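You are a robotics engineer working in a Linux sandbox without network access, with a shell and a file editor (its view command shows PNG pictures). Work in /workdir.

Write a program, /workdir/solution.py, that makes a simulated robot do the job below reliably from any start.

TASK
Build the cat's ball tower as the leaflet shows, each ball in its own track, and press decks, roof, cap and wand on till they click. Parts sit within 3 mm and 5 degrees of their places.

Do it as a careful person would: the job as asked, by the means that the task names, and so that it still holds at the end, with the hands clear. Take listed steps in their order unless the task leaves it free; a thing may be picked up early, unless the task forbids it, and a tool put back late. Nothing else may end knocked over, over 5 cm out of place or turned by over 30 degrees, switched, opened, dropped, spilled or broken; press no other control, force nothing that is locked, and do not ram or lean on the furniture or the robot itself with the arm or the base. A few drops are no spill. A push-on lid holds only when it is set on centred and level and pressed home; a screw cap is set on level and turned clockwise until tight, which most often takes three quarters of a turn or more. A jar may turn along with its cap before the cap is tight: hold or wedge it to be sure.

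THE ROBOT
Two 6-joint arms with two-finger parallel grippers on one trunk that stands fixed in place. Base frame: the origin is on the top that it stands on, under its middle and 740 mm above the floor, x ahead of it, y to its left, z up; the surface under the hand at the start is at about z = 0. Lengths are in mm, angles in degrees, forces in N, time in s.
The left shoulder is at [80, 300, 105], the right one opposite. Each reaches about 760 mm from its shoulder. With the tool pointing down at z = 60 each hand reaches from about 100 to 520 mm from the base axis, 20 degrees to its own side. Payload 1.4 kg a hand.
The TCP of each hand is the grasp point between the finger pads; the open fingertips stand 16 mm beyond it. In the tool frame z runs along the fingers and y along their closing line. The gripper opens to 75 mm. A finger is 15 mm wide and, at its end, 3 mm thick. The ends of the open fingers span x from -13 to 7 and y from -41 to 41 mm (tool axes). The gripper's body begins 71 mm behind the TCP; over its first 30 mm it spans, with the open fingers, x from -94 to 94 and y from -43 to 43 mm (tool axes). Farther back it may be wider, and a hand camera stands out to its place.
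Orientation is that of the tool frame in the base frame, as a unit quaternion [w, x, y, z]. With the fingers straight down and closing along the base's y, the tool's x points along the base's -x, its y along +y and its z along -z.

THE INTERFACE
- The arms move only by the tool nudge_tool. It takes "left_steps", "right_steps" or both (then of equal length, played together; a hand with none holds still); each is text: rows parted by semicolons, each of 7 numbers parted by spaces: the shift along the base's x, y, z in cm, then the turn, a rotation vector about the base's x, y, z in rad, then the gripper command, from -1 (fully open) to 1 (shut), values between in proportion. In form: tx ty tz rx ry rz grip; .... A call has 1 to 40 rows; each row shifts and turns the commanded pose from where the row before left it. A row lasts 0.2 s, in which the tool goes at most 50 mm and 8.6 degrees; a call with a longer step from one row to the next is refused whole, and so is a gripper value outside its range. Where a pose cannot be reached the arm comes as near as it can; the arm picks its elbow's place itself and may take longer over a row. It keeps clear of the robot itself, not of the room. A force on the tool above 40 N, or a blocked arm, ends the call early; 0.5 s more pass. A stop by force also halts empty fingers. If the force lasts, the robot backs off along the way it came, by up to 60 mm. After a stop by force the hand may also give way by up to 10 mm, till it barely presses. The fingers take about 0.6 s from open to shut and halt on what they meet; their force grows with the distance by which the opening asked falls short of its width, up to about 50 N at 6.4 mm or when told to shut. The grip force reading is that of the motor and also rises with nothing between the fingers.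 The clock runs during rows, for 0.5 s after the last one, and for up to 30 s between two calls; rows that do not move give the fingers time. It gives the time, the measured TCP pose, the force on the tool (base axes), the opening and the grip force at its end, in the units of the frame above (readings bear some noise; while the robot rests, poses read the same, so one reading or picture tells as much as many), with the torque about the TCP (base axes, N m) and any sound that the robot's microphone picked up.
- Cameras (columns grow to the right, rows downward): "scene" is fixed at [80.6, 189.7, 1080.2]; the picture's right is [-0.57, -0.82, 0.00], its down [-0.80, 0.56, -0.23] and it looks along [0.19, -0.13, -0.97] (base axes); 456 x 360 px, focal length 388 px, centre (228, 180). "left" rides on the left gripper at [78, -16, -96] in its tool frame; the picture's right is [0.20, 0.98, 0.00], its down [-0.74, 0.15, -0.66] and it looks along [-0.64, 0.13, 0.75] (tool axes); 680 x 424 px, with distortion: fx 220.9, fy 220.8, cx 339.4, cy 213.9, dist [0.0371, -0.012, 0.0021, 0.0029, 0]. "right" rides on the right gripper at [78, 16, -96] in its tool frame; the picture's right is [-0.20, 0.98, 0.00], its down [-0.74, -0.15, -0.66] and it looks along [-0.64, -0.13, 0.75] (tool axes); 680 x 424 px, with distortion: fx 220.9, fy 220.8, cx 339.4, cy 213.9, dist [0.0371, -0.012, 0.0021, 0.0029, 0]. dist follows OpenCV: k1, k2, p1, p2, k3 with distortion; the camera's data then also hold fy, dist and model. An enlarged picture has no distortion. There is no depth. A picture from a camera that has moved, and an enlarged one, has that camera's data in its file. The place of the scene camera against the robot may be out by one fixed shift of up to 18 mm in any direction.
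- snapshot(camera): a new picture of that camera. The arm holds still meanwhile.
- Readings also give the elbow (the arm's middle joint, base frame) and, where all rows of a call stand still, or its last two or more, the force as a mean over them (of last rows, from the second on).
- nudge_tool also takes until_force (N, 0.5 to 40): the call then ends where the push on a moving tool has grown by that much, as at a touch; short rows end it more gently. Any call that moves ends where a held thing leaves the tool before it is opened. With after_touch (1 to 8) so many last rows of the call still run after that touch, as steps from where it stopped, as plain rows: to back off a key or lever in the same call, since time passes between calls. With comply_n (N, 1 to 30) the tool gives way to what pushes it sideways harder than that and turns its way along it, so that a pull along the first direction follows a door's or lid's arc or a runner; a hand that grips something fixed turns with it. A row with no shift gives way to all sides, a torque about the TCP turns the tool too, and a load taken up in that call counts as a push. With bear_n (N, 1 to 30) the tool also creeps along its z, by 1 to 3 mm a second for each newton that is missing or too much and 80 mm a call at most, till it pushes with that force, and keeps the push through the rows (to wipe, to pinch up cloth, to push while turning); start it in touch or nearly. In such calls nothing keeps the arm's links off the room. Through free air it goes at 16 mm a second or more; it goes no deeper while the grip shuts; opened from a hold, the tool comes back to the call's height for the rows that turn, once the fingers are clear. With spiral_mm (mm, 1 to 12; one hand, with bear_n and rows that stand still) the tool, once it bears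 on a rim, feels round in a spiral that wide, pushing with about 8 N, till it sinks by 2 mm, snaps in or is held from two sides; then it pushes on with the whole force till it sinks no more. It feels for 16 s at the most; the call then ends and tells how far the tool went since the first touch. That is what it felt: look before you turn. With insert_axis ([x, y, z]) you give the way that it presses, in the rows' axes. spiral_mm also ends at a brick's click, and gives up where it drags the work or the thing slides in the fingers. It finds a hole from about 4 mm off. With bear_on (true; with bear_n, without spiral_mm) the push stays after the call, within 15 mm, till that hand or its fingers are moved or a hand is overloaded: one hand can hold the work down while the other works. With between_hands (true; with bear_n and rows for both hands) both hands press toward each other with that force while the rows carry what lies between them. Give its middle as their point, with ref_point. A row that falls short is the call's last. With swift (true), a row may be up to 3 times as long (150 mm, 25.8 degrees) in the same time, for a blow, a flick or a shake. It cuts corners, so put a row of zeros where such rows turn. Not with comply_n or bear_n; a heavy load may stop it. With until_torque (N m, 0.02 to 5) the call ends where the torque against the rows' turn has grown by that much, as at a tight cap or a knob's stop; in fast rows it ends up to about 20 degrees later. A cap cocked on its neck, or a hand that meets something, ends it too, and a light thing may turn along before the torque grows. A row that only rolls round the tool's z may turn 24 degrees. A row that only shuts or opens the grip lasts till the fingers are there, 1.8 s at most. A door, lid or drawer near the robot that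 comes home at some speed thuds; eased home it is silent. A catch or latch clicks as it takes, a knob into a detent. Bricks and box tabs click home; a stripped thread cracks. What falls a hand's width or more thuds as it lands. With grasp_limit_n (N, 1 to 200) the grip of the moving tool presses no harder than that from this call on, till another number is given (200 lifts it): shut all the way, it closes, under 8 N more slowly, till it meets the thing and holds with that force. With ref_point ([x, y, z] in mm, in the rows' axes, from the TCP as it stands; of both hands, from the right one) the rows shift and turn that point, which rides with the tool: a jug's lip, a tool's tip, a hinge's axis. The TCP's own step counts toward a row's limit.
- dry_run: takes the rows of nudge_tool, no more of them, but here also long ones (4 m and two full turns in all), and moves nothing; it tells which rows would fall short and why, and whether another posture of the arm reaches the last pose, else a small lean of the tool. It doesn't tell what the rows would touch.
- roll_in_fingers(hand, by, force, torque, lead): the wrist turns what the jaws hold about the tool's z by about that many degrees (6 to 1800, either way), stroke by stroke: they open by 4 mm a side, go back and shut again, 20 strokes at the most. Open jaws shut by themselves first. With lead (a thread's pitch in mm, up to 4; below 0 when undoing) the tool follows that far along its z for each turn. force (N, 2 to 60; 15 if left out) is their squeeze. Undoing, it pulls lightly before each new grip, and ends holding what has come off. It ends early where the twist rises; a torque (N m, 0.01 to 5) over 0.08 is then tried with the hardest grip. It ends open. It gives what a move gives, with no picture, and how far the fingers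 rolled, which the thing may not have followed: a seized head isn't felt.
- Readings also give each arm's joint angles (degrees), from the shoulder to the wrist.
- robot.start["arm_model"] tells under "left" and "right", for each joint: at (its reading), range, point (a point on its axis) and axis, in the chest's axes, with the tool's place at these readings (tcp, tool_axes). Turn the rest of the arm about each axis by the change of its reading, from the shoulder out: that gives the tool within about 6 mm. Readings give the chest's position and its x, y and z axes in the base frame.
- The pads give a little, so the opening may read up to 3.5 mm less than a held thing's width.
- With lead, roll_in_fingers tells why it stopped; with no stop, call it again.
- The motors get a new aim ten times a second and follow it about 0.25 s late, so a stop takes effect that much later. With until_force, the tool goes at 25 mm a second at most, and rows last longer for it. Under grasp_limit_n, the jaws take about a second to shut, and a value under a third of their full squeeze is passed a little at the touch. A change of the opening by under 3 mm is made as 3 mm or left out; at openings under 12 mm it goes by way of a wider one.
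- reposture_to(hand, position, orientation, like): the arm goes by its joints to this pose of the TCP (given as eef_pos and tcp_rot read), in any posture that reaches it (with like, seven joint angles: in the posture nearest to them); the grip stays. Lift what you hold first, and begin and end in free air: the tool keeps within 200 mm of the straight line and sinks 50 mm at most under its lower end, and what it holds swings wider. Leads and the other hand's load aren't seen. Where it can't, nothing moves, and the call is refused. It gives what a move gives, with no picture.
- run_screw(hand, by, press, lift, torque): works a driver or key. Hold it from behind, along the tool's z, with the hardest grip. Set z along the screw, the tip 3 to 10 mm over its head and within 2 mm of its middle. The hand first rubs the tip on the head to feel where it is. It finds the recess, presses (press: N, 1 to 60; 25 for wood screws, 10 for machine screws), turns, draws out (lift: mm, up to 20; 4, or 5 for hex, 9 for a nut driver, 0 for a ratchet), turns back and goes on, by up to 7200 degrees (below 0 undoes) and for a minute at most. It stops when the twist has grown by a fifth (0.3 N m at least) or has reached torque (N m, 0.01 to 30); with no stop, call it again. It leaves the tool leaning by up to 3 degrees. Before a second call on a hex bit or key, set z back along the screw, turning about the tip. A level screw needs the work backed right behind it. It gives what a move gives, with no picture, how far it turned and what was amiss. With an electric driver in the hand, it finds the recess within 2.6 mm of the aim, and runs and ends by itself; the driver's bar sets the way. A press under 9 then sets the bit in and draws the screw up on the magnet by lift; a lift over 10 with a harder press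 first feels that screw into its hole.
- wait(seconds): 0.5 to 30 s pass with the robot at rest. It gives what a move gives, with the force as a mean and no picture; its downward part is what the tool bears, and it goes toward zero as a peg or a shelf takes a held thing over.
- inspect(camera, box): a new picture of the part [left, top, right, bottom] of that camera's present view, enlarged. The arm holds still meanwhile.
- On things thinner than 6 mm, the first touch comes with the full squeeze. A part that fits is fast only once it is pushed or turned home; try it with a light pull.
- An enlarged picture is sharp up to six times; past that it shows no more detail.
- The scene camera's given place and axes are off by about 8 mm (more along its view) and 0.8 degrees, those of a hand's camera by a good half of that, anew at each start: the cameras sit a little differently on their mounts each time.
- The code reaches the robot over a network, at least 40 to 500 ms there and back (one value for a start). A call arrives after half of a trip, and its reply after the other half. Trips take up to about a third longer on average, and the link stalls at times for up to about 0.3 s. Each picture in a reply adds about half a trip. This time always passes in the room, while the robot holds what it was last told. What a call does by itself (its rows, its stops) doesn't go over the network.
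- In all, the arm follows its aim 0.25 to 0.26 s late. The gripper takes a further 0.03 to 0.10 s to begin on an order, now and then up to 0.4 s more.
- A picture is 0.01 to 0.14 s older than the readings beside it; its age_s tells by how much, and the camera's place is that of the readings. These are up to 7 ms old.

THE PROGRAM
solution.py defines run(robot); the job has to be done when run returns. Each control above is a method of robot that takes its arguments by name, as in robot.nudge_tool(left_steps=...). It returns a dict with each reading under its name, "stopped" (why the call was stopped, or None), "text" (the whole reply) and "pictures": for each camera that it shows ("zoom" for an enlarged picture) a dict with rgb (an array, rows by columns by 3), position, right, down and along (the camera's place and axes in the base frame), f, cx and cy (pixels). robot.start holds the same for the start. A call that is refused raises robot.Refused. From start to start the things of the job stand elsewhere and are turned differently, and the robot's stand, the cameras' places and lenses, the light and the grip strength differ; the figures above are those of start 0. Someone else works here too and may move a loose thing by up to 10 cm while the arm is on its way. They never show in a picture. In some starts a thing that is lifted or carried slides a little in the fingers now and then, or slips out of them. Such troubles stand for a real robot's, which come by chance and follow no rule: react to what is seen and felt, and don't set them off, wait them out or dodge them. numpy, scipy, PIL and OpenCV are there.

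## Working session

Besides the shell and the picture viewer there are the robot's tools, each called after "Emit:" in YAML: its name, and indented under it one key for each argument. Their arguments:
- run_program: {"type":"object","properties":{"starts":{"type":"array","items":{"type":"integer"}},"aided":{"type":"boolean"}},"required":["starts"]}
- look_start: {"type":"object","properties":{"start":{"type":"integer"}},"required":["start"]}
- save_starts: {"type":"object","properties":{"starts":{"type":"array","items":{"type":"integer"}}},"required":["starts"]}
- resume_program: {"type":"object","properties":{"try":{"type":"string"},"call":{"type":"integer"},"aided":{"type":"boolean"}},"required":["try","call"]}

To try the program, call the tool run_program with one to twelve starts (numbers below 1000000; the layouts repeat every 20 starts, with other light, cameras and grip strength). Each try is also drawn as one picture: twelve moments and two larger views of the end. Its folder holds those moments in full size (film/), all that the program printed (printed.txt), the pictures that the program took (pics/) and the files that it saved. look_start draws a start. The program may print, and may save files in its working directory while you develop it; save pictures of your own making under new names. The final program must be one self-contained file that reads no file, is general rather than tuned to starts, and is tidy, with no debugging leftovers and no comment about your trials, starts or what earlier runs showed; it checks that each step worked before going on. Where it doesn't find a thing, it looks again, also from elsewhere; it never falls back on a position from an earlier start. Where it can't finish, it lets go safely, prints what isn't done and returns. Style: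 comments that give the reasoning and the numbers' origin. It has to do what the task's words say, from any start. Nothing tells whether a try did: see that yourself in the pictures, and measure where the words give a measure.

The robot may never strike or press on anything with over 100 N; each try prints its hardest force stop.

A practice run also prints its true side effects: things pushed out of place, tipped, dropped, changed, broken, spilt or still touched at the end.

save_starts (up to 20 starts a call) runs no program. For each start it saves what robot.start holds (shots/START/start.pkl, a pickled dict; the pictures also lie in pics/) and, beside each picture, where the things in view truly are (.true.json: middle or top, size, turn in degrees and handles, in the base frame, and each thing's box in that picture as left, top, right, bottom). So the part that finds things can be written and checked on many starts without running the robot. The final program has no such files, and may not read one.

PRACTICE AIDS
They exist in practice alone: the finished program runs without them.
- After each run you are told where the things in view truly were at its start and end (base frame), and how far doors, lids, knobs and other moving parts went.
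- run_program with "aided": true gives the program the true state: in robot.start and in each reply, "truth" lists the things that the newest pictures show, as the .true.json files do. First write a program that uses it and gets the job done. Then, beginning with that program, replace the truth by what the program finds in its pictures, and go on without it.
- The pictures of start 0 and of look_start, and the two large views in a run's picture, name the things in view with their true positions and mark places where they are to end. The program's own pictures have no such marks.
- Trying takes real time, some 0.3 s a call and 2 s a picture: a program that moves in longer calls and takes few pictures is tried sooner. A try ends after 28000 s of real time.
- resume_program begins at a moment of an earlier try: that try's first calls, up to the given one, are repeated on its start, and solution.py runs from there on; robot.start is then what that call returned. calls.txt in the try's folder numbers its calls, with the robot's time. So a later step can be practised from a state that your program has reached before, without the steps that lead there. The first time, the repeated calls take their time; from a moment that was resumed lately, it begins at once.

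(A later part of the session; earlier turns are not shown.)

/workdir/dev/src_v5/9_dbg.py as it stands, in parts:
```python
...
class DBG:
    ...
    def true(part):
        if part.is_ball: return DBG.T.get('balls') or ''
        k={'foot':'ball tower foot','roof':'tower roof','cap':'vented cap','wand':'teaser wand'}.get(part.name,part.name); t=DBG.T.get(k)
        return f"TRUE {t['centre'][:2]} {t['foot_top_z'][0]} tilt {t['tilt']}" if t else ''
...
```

Emit:
run_program:
  starts: [110,111,112,113,114,115,116,117,118,119]

```text
start 110: the program ran to its end; ended at 550 s after 308 calls; force stops 0; side effects: none; picture: runs/026_start110/film.png
truly, at the start (base frame, mm): ball tower foot middle [337.0, 5.0, 30.0], turned 173.0 degrees; track ball middle [282.0, 340.0, 22.0], turned -90.0 degrees; track ball middle [282.0, 270.0, 22.0], turned -90.0 degrees; catnip pot middle [266.0, -183.0, 28.0], turned -99.0 degrees; wide deck middle [435.0, 270.0, 33.0], turned -90.0 degrees; narrow deck middle [442.0, -276.0, 33.0], turned -99.0 degrees; tower roof middle [288.0, -316.0, 24.0], turned -99.0 degrees; vented cap middle [337.0, -194.0, 16.0], turned -99.0 degrees; parts tray middle [390.0, 270.0, 7.0], turned -90.0 degrees; parts tray middle [373.0, -285.0, 9.0], turned -99.0 degrees; leaflet middle [661.0, 257.0, 133.0], turned -90.0 degrees; orange t-shirt middle [673.0, -91.0, 32.0], its own corners (two of the hem, then the upper outer ends) [[594.0, -95.0, 1.0], [666.0, -87.0, 1.0], [722.0, -189.0, 1.0], [618.0, -14.0, 1.0]], the middle of its top edge [757.0, -114.0, 5.0], 21% lying open
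truly, at the end (base frame, mm): ball tower foot middle [337.0, 5.0, 30.0], turned 173.0 degrees; track ball middle [279.0, 71.0, 24.0], turned -148.0 degrees; track ball middle [287.0, 60.0, 70.0], turned -129.0 degrees; track ball middle [298.0, 50.0, 116.0], turned -112.0 degrees; catnip pot middle [337.0, 6.0, 181.0], turned -80.0 degrees; wide deck middle [337.0, 5.0, 77.0], turned -134.0 degrees; narrow deck middle [337.0, 5.0, 123.0], turned -56.0 degrees; tower roof middle [337.0, 5.0, 160.0], turned -48.0 degrees; vented cap middle [337.0, 6.0, 210.0], turned -55.0 degrees; teaser wand middle [337.0, 6.0, 264.0], turned -40.0 degrees; parts tray middle [373.0, -285.0, 9.0], turned -99.0 degrees; parts tray middle [390.0, 270.0, 7.0], turned -90.0 degrees; leaflet middle [661.0, 257.0, 133.0], turned -90.0 degrees
Trouble with the cap: the cap is not where it was.

start 111: the program ran to its end; ended at 524 s after 303 calls; force stops 0; side effects: none; picture: runs/026_start111/film.png
truly, at the start (base frame, mm): ball tower foot middle [359.0, -67.0, 30.0], turned 85.0 degrees; track ball middle [282.0, 290.0, 22.0], turned -90.0 degrees; track ball middle [282.0, 220.0, 22.0], turned -90.0 degrees; track ball middle [282.0, 150.0, 22.0], turned -90.0 degrees; catnip pot middle [268.0, -247.0, 28.0], turned -92.0 degrees; wide deck middle [435.0, 220.0, 33.0], turned -90.0 degrees; narrow deck middle [453.0, -319.0, 33.0], turned -92.0 degrees; tower roof middle [305.0, -376.0, 24.0], turned -92.0 degrees; vented cap middle [340.0, -249.0, 16.0], turned -92.0 degrees; teaser wand middle [503.0, -429.0, 59.0], turned -92.0 degrees; parts tray middle [387.0, -336.0, 9.0], turned -92.0 degrees; parts tray middle [390.0, 220.0, 7.0], turned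 -90.0 degrees; leaflet middle [663.0, 247.0, 133.0], turned -92.0 degrees; orange t-shirt middle [673.0, -141.0, 32.0], its own corners (two of the hem, then the upper outer ends) [[594.0, -145.0, 1.0], [666.0, -137.0, 1.0], [722.0, -239.0, 1.0], [618.0, -64.0, 1.0]], the middle of its top edge [757.0, -164.0, 5.0], 21% lying open
truly, at the end (base frame, mm): ball tower foot middle [359.0, -67.0, 30.0], turned 85.0 degrees; track ball middle [306.0, 5.0, 24.0], turned -138.0 degrees; track ball middle [316.0, -8.0, 70.0], turned -121.0 degrees; track ball middle [325.0, -20.0, 116.0], turned -107.0 degrees; catnip pot middle [359.0, -66.0, 181.0], turned -37.0 degrees; wide deck middle [359.0, -67.0, 77.0], turned -129.0 degrees; narrow deck middle [359.0, -67.0, 123.0], turned -50.0 degrees; tower roof middle [359.0, -67.0, 160.0], turned -36.0 degrees; vented cap middle [359.0, -66.0, 210.0], turned -129.0 degrees; teaser wand middle [359.0, -66.0, 264.0], turned -36.0 degrees; parts tray middle [387.0, -336.0, 9.0], turned -92.0 degrees; parts tray middle [390.0, 220.0, 7.0], turned -90.0 degrees; leaflet middle [663.0, 247.0, 133.0], turned -92.0 degrees

start 112: the program ran to its end; ended at 633 s after 297 calls; force stops 0; side effects: none; picture: runs/026_start112/film.png
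truly, at the start (base frame, mm): ball tower foot middle [344.0, 0.0, 30.0], turned 87.0 degrees; track ball middle [282.0, 340.0, 22.0], turned -90.0 degrees; track ball middle [282.0, 270.0, 22.0], turned -90.0 degrees; track ball middle [282.0, 200.0, 22.0], turned -90.0 degrees; catnip pot middle [252.0, -213.0, 28.0], turned -86.0 degrees; wide deck middle [435.0, 270.0, 33.0], turned -90.0 degrees; narrow deck middle [444.0, -265.0, 33.0], turned -86.0 degrees; tower roof middle [303.0, -338.0, 24.0], turned -86.0 degrees; vented cap middle [324.0, -208.0, 16.0], turned -86.0 degrees; teaser wand middle [506.0, -369.0, 59.0], turned -86.0 degrees; parts tray middle [390.0, 270.0, 7.0], turned -90.0 degrees; parts tray middle [380.0, -290.0, 9.0], turned -86.0 degrees; leaflet middle [660.0, 290.0, 133.0], turned -90.0 degrees; orange t-shirt middle [673.0, -91.0, 32.0], its own corners (two of the hem, then the upper outer ends) [[594.0, -95.0, 1.0], [666.0, -87.0, 1.0], [722.0, -189.0, 1.0], [618.0, -14.0, 1.0]], the middle of its top edge [757.0, -114.0, 5.0], 21% lying open
truly, at the end (base frame, mm): ball tower foot middle [344.0, 0.0, 30.0], turned 87.0 degrees; track ball middle [280.0, 61.0, 24.0], turned -147.0 degrees; track ball middle [291.0, 51.0, 70.0], turned -130.0 degrees; track ball middle [301.0, 41.0, 116.0], turned -113.0 degrees; catnip pot middle [344.0, 0.0, 181.0], turned -34.0 degrees; wide deck middle [344.0, 0.0, 77.0], turned -132.0 degrees; narrow deck middle [344.0, 0.0, 123.0], turned -44.0 degrees; tower roof middle [344.0, 0.0, 160.0], turned -30.0 degrees; vented cap middle [344.0, 0.0, 210.0], turned -118.0 degrees; teaser wand middle [344.0, 0.0, 264.0], turned -29.0 degrees; parts tray middle [380.0, -290.0, 9.0], turned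 -86.0 degrees; parts tray middle [390.0, 270.0, 7.0], turned -90.0 degrees; leaflet middle [660.0, 290.0, 133.0], turned -90.0 degrees

start 113: the program ran to its end; ended at 557 s after 299 calls; force stops 0; side effects: none; picture: runs/026_start113/film.png
truly, at the start (base frame, mm): ball tower foot middle [375.0, -91.0, 30.0], turned -93.0 degrees; track ball middle [282.0, 240.0, 22.0], turned -90.0 degrees; track ball middle [282.0, 170.0, 22.0], turned -90.0 degrees; track ball middle [282.0, 100.0, 22.0], turned -90.0 degrees; catnip pot middle [272.0, -270.0, 28.0], turned -94.0 degrees; wide deck middle [435.0, 170.0, 33.0], turned -90.0 degrees; narrow deck middle [455.0, -348.0, 33.0], turned -94.0 degrees; tower roof middle [305.0, -401.0, 24.0], turned -94.0 degrees; vented cap middle [344.0, -275.0, 16.0], turned -94.0 degrees; teaser wand middle [502.0, -459.0, 59.0], turned -94.0 degrees; parts tray middle [388.0, -363.0, 9.0], turned -94.0 degrees; parts tray middle [390.0, 170.0, 7.0], turned -90.0 degrees; leaflet middle [665.0, 217.0, 133.0], turned -91.0 degrees; orange t-shirt middle [673.0, -191.0, 32.0], its own corners (two of the hem, then the upper outer ends) [[594.0, -195.0, 1.0], [666.0, -187.0, 1.0], [722.0, -289.0, 1.0], [618.0, -114.0, 1.0]], the middle of its top edge [757.0, -214.0, 5.0], 21% lying open
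truly, at the end (base frame, mm): ball tower foot middle [375.0, -91.0, 30.0], turned -93.0 degrees; track ball middle [323.0, -18.0, 24.0], turned -116.0 degrees; track ball middle [333.0, -31.0, 70.0], turned -111.0 degrees; track ball middle [340.0, -44.0, 116.0], turned -99.0 degrees; catnip pot middle [375.0, -91.0, 181.0], turned -43.0 degrees; wide deck middle [375.0, -91.0, 77.0], turned -122.0 degrees; narrow deck middle [375.0, -91.0, 123.0], turned -54.0 degrees; tower roof middle [375.0, -91.0, 160.0], turned -42.0 degrees; vented cap middle [375.0, -91.0, 210.0], turned -135.0 degrees; teaser wand middle [375.0, -91.0, 264.0], turned -38.0 degrees; parts tray middle [388.0, -363.0, 9.0], turned -94.0 degrees; parts tray middle [390.0, 170.0, 7.0], turned -90.0 degrees; leaflet middle [665.0, 217.0, 133.0], turned -91.0 degrees

start 114: the program ran to its end; ended at 651 s after 362 calls; force stops 0; side effects: none; picture: runs/026_start114/film.png
truly, at the start (base frame, mm): ball tower foot middle [380.0, -150.0, 30.0], turned -90.0 degrees; track ball middle [282.0, 186.0, 22.0], turned -93.0 degrees; track ball middle [279.0, 116.0, 22.0], turned -93.0 degrees; track ball middle [275.0, 46.0, 22.0], turned -93.0 degrees; catnip pot middle [258.0, -327.0, 28.0], turned -89.0 degrees; wide deck middle [431.0, 109.0, 33.0], turned -93.0 degrees; narrow deck middle [447.0, -389.0, 33.0], turned -89.0 degrees; tower roof middle [302.0, -454.0, 24.0], turned -89.0 degrees; vented cap middle [330.0, -326.0, 16.0], turned -89.0 degrees; teaser wand middle [503.0, -497.0, 59.0], turned -89.0 degrees; parts tray middle [386.0, 111.0, 7.0], turned -93.0 degrees; leaflet middle [660.0, 140.0, 133.0], turned -90.0 degrees; parts tray middle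 [381.0, -410.0, 9.0], turned -89.0 degrees
truly, at the end (base frame, mm): ball tower foot middle [380.0, -150.0, 30.0], turned -90.0 degrees; track ball middle [326.0, -80.0, 24.0], turned -120.0 degrees; track ball middle [337.0, -92.0, 70.0], turned -126.0 degrees; track ball middle [345.0, -103.0, 116.0], turned -96.0 degrees; catnip pot middle [379.0, -150.0, 181.0], turned -11.0 degrees; wide deck middle [380.0, -150.0, 77.0], turned -120.0 degrees; narrow deck middle [380.0, -150.0, 123.0], turned -52.0 degrees; tower roof middle [380.0, -150.0, 160.0], turned -29.0 degrees; vented cap middle [379.0, -150.0, 210.0], turned -139.0 degrees; teaser wand middle [379.0, -150.0, 264.0], turned -42.0 degrees; parts tray middle [382.0, -410.0, 9.0], turned -89.0 degrees; parts tray middle [386.0, 111.0, 7.0], turned -93.0 degrees; orange t-shirt middle [673.0, -241.0, 32.0], its own corners (two of the hem, then the upper outer ends) [[594.0, -245.0, 1.0], [666.0, -237.0, 1.0], [722.0, -339.0, 1.0], [618.0, -164.0, 1.0]], the middle of its top edge [757.0, -264.0, 5.0], 21% lying open; leaflet middle [660.0, 140.0, 133.0], turned -90.0 degrees
Trouble with the wide deck: the left arm stopped short (stopped in row 10 (left hand): the held thing left the tool; the commanded pose is now the measured one).
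Trouble with the catnip pot: the catnip pot is not where it was.

start 115: the program ran to its end; ended at 556 s after 315 calls; force stops 0; side effects: none; picture: runs/026_start115/film.png
truly, at the start (base frame, mm): ball tower foot middle [326.0, 60.0, 30.0], turned -89.0 degrees; track ball middle [231.0, 406.0, 22.0], turned -90.0 degrees; track ball middle [232.0, 266.0, 22.0], turned -90.0 degrees; catnip pot middle [211.0, -115.0, 28.0], turned -89.0 degrees; wide deck middle [385.0, 336.0, 33.0], turned -90.0 degrees; narrow deck middle [400.0, -178.0, 33.0], turned -89.0 degrees; tower roof middle [255.0, -243.0, 24.0], turned -89.0 degrees; vented cap middle [283.0, -115.0, 16.0], turned -89.0 degrees; teaser wand middle [455.0, -286.0, 59.0], turned -89.0 degrees; parts tray middle [340.0, 336.0, 7.0], turned -90.0 degrees; parts tray middle [334.0, -199.0, 9.0], turned -89.0 degrees; leaflet middle [623.0, 356.0, 133.0], turned -90.0 degrees; orange t-shirt middle [623.0, -41.0, 32.0], its own corners (two of the hem, then the upper outer ends) [[544.0, -45.0, 1.0], [616.0, -37.0, 1.0], [672.0, -139.0, 1.0], [568.0, 36.0, 1.0]], the middle of its top edge [707.0, -64.0, 5.0], 21% lying open
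truly, at the end (base frame, mm): ball tower foot middle [326.0, 60.0, 30.0], turned -89.0 degrees; track ball middle [258.0, 117.0, 24.0], turned 167.0 degrees; track ball middle [270.0, 108.0, 70.0], turned 177.0 degrees; track ball middle [281.0, 97.0, 116.0], turned -84.0 degrees; catnip pot middle [326.0, 60.0, 181.0], turned -91.0 degrees; wide deck middle [326.0, 60.0, 77.0], turned -141.0 degrees; narrow deck middle [326.0, 60.0, 123.0], turned -55.0 degrees; tower roof middle [326.0, 60.0, 160.0], turned -12.0 degrees; vented cap middle [326.0, 60.0, 210.0], turned -112.0 degrees; teaser wand middle [326.0, 60.0, 264.0], turned -38.0 degrees; parts tray middle [339.0, 336.0, 7.0], turned -90.0 degrees; parts tray middle [334.0, -199.0, 9.0], turned -89.0 degrees; leaflet middle [623.0, 356.0, 133.0], turned -90.0 degrees
Trouble with the catnip pot: the right arm stopped short (stopped in row 8 (right hand): the held thing left the tool; the commanded pose is now the measured one).

start 116: the program ran to its end; ended at 558 s after 292 calls; force stops 0; side effects: none; picture: runs/026_start116/film.png
truly, at the start (base frame, mm): ball tower foot middle [377.0, -95.0, 30.0], turned -97.0 degrees; track ball middle [282.0, 240.0, 22.0], turned -90.0 degrees; track ball middle [282.0, 170.0, 22.0], turned -90.0 degrees; catnip pot middle [270.0, -275.0, 28.0], turned -97.0 degrees; wide deck middle [435.0, 170.0, 33.0], turned -90.0 degrees; narrow deck middle [449.0, -361.0, 33.0], turned -97.0 degrees; tower roof middle [297.0, -407.0, 24.0], turned -97.0 degrees; vented cap middle [342.0, -283.0, 16.0], turned -97.0 degrees; teaser wand middle [491.0, -474.0, 59.0], turned -97.0 degrees; parts tray middle [390.0, 170.0, 7.0], turned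 -90.0 degrees; leaflet middle [673.0, 213.0, 133.0], turned -91.0 degrees; parts tray middle [382.0, -373.0, 9.0], turned -97.0 degrees
truly, at the end (base frame, mm): ball tower foot middle [377.0, -95.0, 30.0], turned -97.0 degrees; track ball middle [323.0, -25.0, 24.0], turned -116.0 degrees; track ball middle [332.0, -38.0, 70.0], turned -112.0 degrees; track ball middle [341.0, -49.0, 116.0], turned -101.0 degrees; catnip pot middle [377.0, -95.0, 181.0], turned -45.0 degrees; wide deck middle [377.0, -95.0, 77.0], turned -122.0 degrees; narrow deck middle [377.0, -95.0, 123.0], turned -53.0 degrees; tower roof middle [377.0, -95.0, 160.0], turned -41.0 degrees; vented cap middle [377.0, -95.0, 210.0], turned -135.0 degrees; teaser wand middle [377.0, -95.0, 264.0], turned -42.0 degrees; parts tray middle [382.0, -373.0, 9.0], turned -97.0 degrees; parts tray middle [390.0, 170.0, 7.0], turned -90.0 degrees; leaflet middle [673.0, 213.0, 133.0], turned -91.0 degrees

start 117: the program ran to its end; ended at 531 s after 299 calls; force stops 0; side effects: none; picture: runs/026_start117/film.png
truly, at the start (base frame, mm): ball tower foot middle [326.0, -112.0, 30.0], turned -94.0 degrees; track ball middle [232.0, 240.0, 22.0], turned -90.0 degrees; track ball middle [232.0, 170.0, 22.0], turned -90.0 degrees; track ball middle [232.0, 100.0, 22.0], turned -90.0 degrees; catnip pot middle [237.0, -292.0, 28.0], turned -93.0 degrees; wide deck middle [385.0, 170.0, 33.0], turned -90.0 degrees; narrow deck middle [421.0, -368.0, 33.0], turned -93.0 degrees; tower roof middle [271.0, -422.0, 24.0], turned -93.0 degrees; vented cap middle [308.0, -296.0, 16.0], turned -93.0 degrees; teaser wand middle [469.0, -478.0, 59.0], turned -93.0 degrees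; parts tray middle [354.0, -384.0, 9.0], turned -93.0 degrees; parts tray middle [340.0, 170.0, 7.0], turned -90.0 degrees; leaflet middle [610.0, 190.0, 133.0], turned -90.0 degrees; orange t-shirt middle [623.0, -191.0, 32.0], its own corners (two of the hem, then the upper outer ends) [[544.0, -195.0, 1.0], [616.0, -187.0, 1.0], [672.0, -289.0, 1.0], [568.0, -114.0, 1.0]], the middle of its top edge [707.0, -214.0, 5.0], 21% lying open
truly, at the end (base frame, mm): ball tower foot middle [326.0, -112.0, 30.0], turned -94.0 degrees; track ball middle [277.0, -38.0, 24.0], turned -90.0 degrees; track ball middle [286.0, -50.0, 70.0], turned -113.0 degrees; track ball middle [294.0, -63.0, 116.0], turned -100.0 degrees; catnip pot middle [325.0, -112.0, 181.0], turned -23.0 degrees; wide deck middle [326.0, -112.0, 77.0], turned -125.0 degrees; narrow deck middle [326.0, -112.0, 123.0], turned -48.0 degrees; tower roof middle [326.0, -112.0, 160.0], turned -28.0 degrees; vented cap middle [325.0, -112.0, 210.0], turned -129.0 degrees; teaser wand middle [325.0, -112.0, 264.0], turned -36.0 degrees; parts tray middle [354.0, -384.0, 9.0], turned -93.0 degrees; parts tray middle [340.0, 170.0, 7.0], turned -90.0 degrees; leaflet middle [610.0, 190.0, 133.0], turned -90.0 degrees; orange t-shirt middle [623.0, -191.0, 32.0], its own corners (two of the hem, then the upper outer ends) [[544.0, -195.0, 1.0], [616.0, -187.0, 1.0], [672.0, -289.0, 1.0], [568.0, -114.0, 1.0]], the middle of its top edge [707.0, -214.0, 5.0], 21% lying open

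start 118: the program ran to its end; ended at 685 s after 320 calls; force stops 0; side effects: none; picture: runs/026_start118/film.png
truly, at the start (base frame, mm): ball tower foot middle [377.0, -141.0, 30.0], turned -92.0 degrees; track ball middle [282.0, 190.0, 22.0], turned -90.0 degrees; track ball middle [282.0, 120.0, 22.0], turned -90.0 degrees; track ball middle [282.0, 50.0, 22.0], turned -90.0 degrees; catnip pot middle [259.0, -410.0, 28.0], turned -70.0 degrees; wide deck middle [435.0, 120.0, 33.0], turned -90.0 degrees; narrow deck middle [458.0, -405.0, 33.0], turned -70.0 degrees; tower roof middle [343.0, -515.0, 24.0], turned -70.0 degrees; vented cap middle [327.0, -384.0, 16.0], turned -70.0 degrees; teaser wand middle [546.0, -487.0, 59.0], turned -70.0 degrees; parts tray middle [390.0, 120.0, 7.0], turned -90.0 degrees; leaflet middle [660.0, 140.0, 133.0], turned -90.0 degrees; parts tray middle [403.0, -447.0, 9.0], turned -70.0 degrees
truly, at the end (base frame, mm): ball tower foot middle [377.0, -141.0, 30.0], turned -92.0 degrees; track ball middle [327.0, -70.0, 24.0], turned -117.0 degrees; track ball middle [338.0, -85.0, 70.0], turned -105.0 degrees; track ball middle [346.0, -97.0, 116.0], turned -97.0 degrees; catnip pot middle [378.0, -141.0, 181.0], turned -16.0 degrees; wide deck middle [377.0, -141.0, 77.0], turned -119.0 degrees; narrow deck middle [377.0, -141.0, 123.0], turned -27.0 degrees; tower roof middle [377.0, -141.0, 160.0], turned -5.0 degrees; vented cap middle [378.0, -141.0, 210.0], turned 11.0 degrees; teaser wand middle [378.0, -141.0, 264.0], turned -22.0 degrees; parts tray middle [403.0, -447.0, 9.0], turned -70.0 degrees; parts tray middle [390.0, 120.0, 7.0], turned -90.0 degrees; orange t-shirt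 middle [673.0, -241.0, 32.0], its own corners (two of the hem, then the upper outer ends) [[594.0, -245.0, 1.0], [666.0, -237.0, 1.0], [722.0, -339.0, 1.0], [618.0, -164.0, 1.0]], the middle of its top edge [757.0, -264.0, 5.0], 21% lying open; leaflet middle [660.0, 140.0, 133.0], turned -90.0 degrees

start 119: the program ran to its end; ended at 638 s after 336 calls; force stops 0; side effects: none; picture: runs/026_start119/film.png
truly, at the start (base frame, mm): ball tower foot middle [366.0, -49.0, 30.0], turned -92.0 degrees; track ball middle [282.0, 290.0, 22.0], turned -90.0 degrees; track ball middle [282.0, 220.0, 22.0], turned -90.0 degrees; track ball middle [282.0, 150.0, 22.0], turned -90.0 degrees; catnip pot middle [278.0, -222.0, 28.0], turned -95.0 degrees; wide deck middle [435.0, 220.0, 33.0], turned -90.0 degrees; narrow deck middle [460.0, -303.0, 33.0], turned -95.0 degrees; tower roof middle [309.0, -353.0, 24.0], turned -95.0 degrees; vented cap middle [350.0, -228.0, 16.0], turned -95.0 degrees; parts tray middle [392.0, -317.0, 9.0], turned -95.0 degrees; parts tray middle [390.0, 220.0, 7.0], turned -90.0 degrees; leaflet middle [668.0, 215.0, 133.0], turned -91.0 degrees; orange t-shirt middle [673.0, -141.0, 32.0], its own corners (two of the hem, then the upper outer ends) [[594.0, -145.0, 1.0], [666.0, -137.0, 1.0], [722.0, -239.0, 1.0], [618.0, -64.0, 1.0]], the middle of its top edge [757.0, -164.0, 5.0], 21% lying open
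truly, at the end (base frame, mm): ball tower foot middle [366.0, -49.0, 30.0], turned -92.0 degrees; track ball middle [308.0, 19.0, 24.0], turned -137.0 degrees; track ball middle [318.0, 7.0, 70.0], turned -119.0 degrees; track ball middle [327.0, -4.0, 116.0], turned -105.0 degrees; catnip pot middle [366.0, -48.0, 181.0], turned -81.0 degrees; wide deck middle [366.0, -49.0, 77.0], turned -127.0 degrees; narrow deck middle [366.0, -49.0, 123.0], turned -58.0 degrees; tower roof middle [366.0, -49.0, 160.0], turned -38.0 degrees; vented cap middle [366.0, -48.0, 210.0], turned -126.0 degrees; teaser wand middle [366.0, -48.0, 264.0], turned -39.0 degrees; parts tray middle [392.0, -317.0, 9.0], turned -95.0 degrees; parts tray middle [390.0, 220.0, 7.0], turned -90.0 degrees; leaflet middle [668.0, 215.0, 133.0], turned -91.0 degrees
Trouble with the wide deck: the left arm stopped short (stopped in row 9 (left hand): the held thing left the tool; the commanded pose is now the measured one).
```

```bash
cd /workdir && ls shots | tr '\n' ' '; ls shots/0 shots/0/pics; python3 - <<'EOF'
import json,glob
f=sorted(glob.glob('/workdir/shots/0/pics/*.true.json'))[0]
d=json.load(open(f)); print(f,type(d)); 
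L=d if isinstance(d,list) else list(d.values())[0]
print([t for t in L if t['name']=='leaflet'])
EOF
```

```text
0 1 10 11 12 13 14 15 16 17 18 19 2 3 4 5 6 7 8 9 shots/0:
pics
start.pkl

shots/0/pics:
000_left.json
000_left.png
000_left.true.json
000_right.json
000_right.png
000_right.true.json
000_scene.json
000_scene.png
000_scene.true.json
/workdir/shots/0/pics/000_left.true.json <class 'dict'>Traceback (most recent call last):
  File "<stdin>", line 5, in <module>
TypeError: 'float' object is not iterable
```

```bash
cd /workdir; python3 - <<'EOF'
import json,glob,cv2,numpy as np
tiles=[]
for n in range(20):
    best=None
    for cam in ('scene','left','right'):
        d=json.load(open(f'/workdir/shots/{n}/pics/000_{cam}.true.json'))
        L=[v for v in d.values() if isinstance(v,list) and v and isinstance(v[0],dict)][0]
        for t in L:
            if t['name']=='leaflet' and cam=='scene':
                box=[v for k,v in t.items() if 'box' in k][0]
                best=(cam,box)
    cam,(l,t,r,b)=best
    im=cv2.imread(f'/workdir/shots/{n}/pics/000_{cam}.png')[max(int(t),0):int(b),max(int(l),0):int(r)]
    im=cv2.resize(im,(300,260),interpolation=cv2.INTER_CUBIC); cv2.putText(im,str(n),(3,18),0,.6,(0,0,255),2); tiles.append(im)
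cv2.imwrite('/workdir/pics/leaflets.png',np.vstack([np.hstack(tiles[i:i+5]) for i in range(0,20,5)]))
EOF
```

```text
(no output)
```

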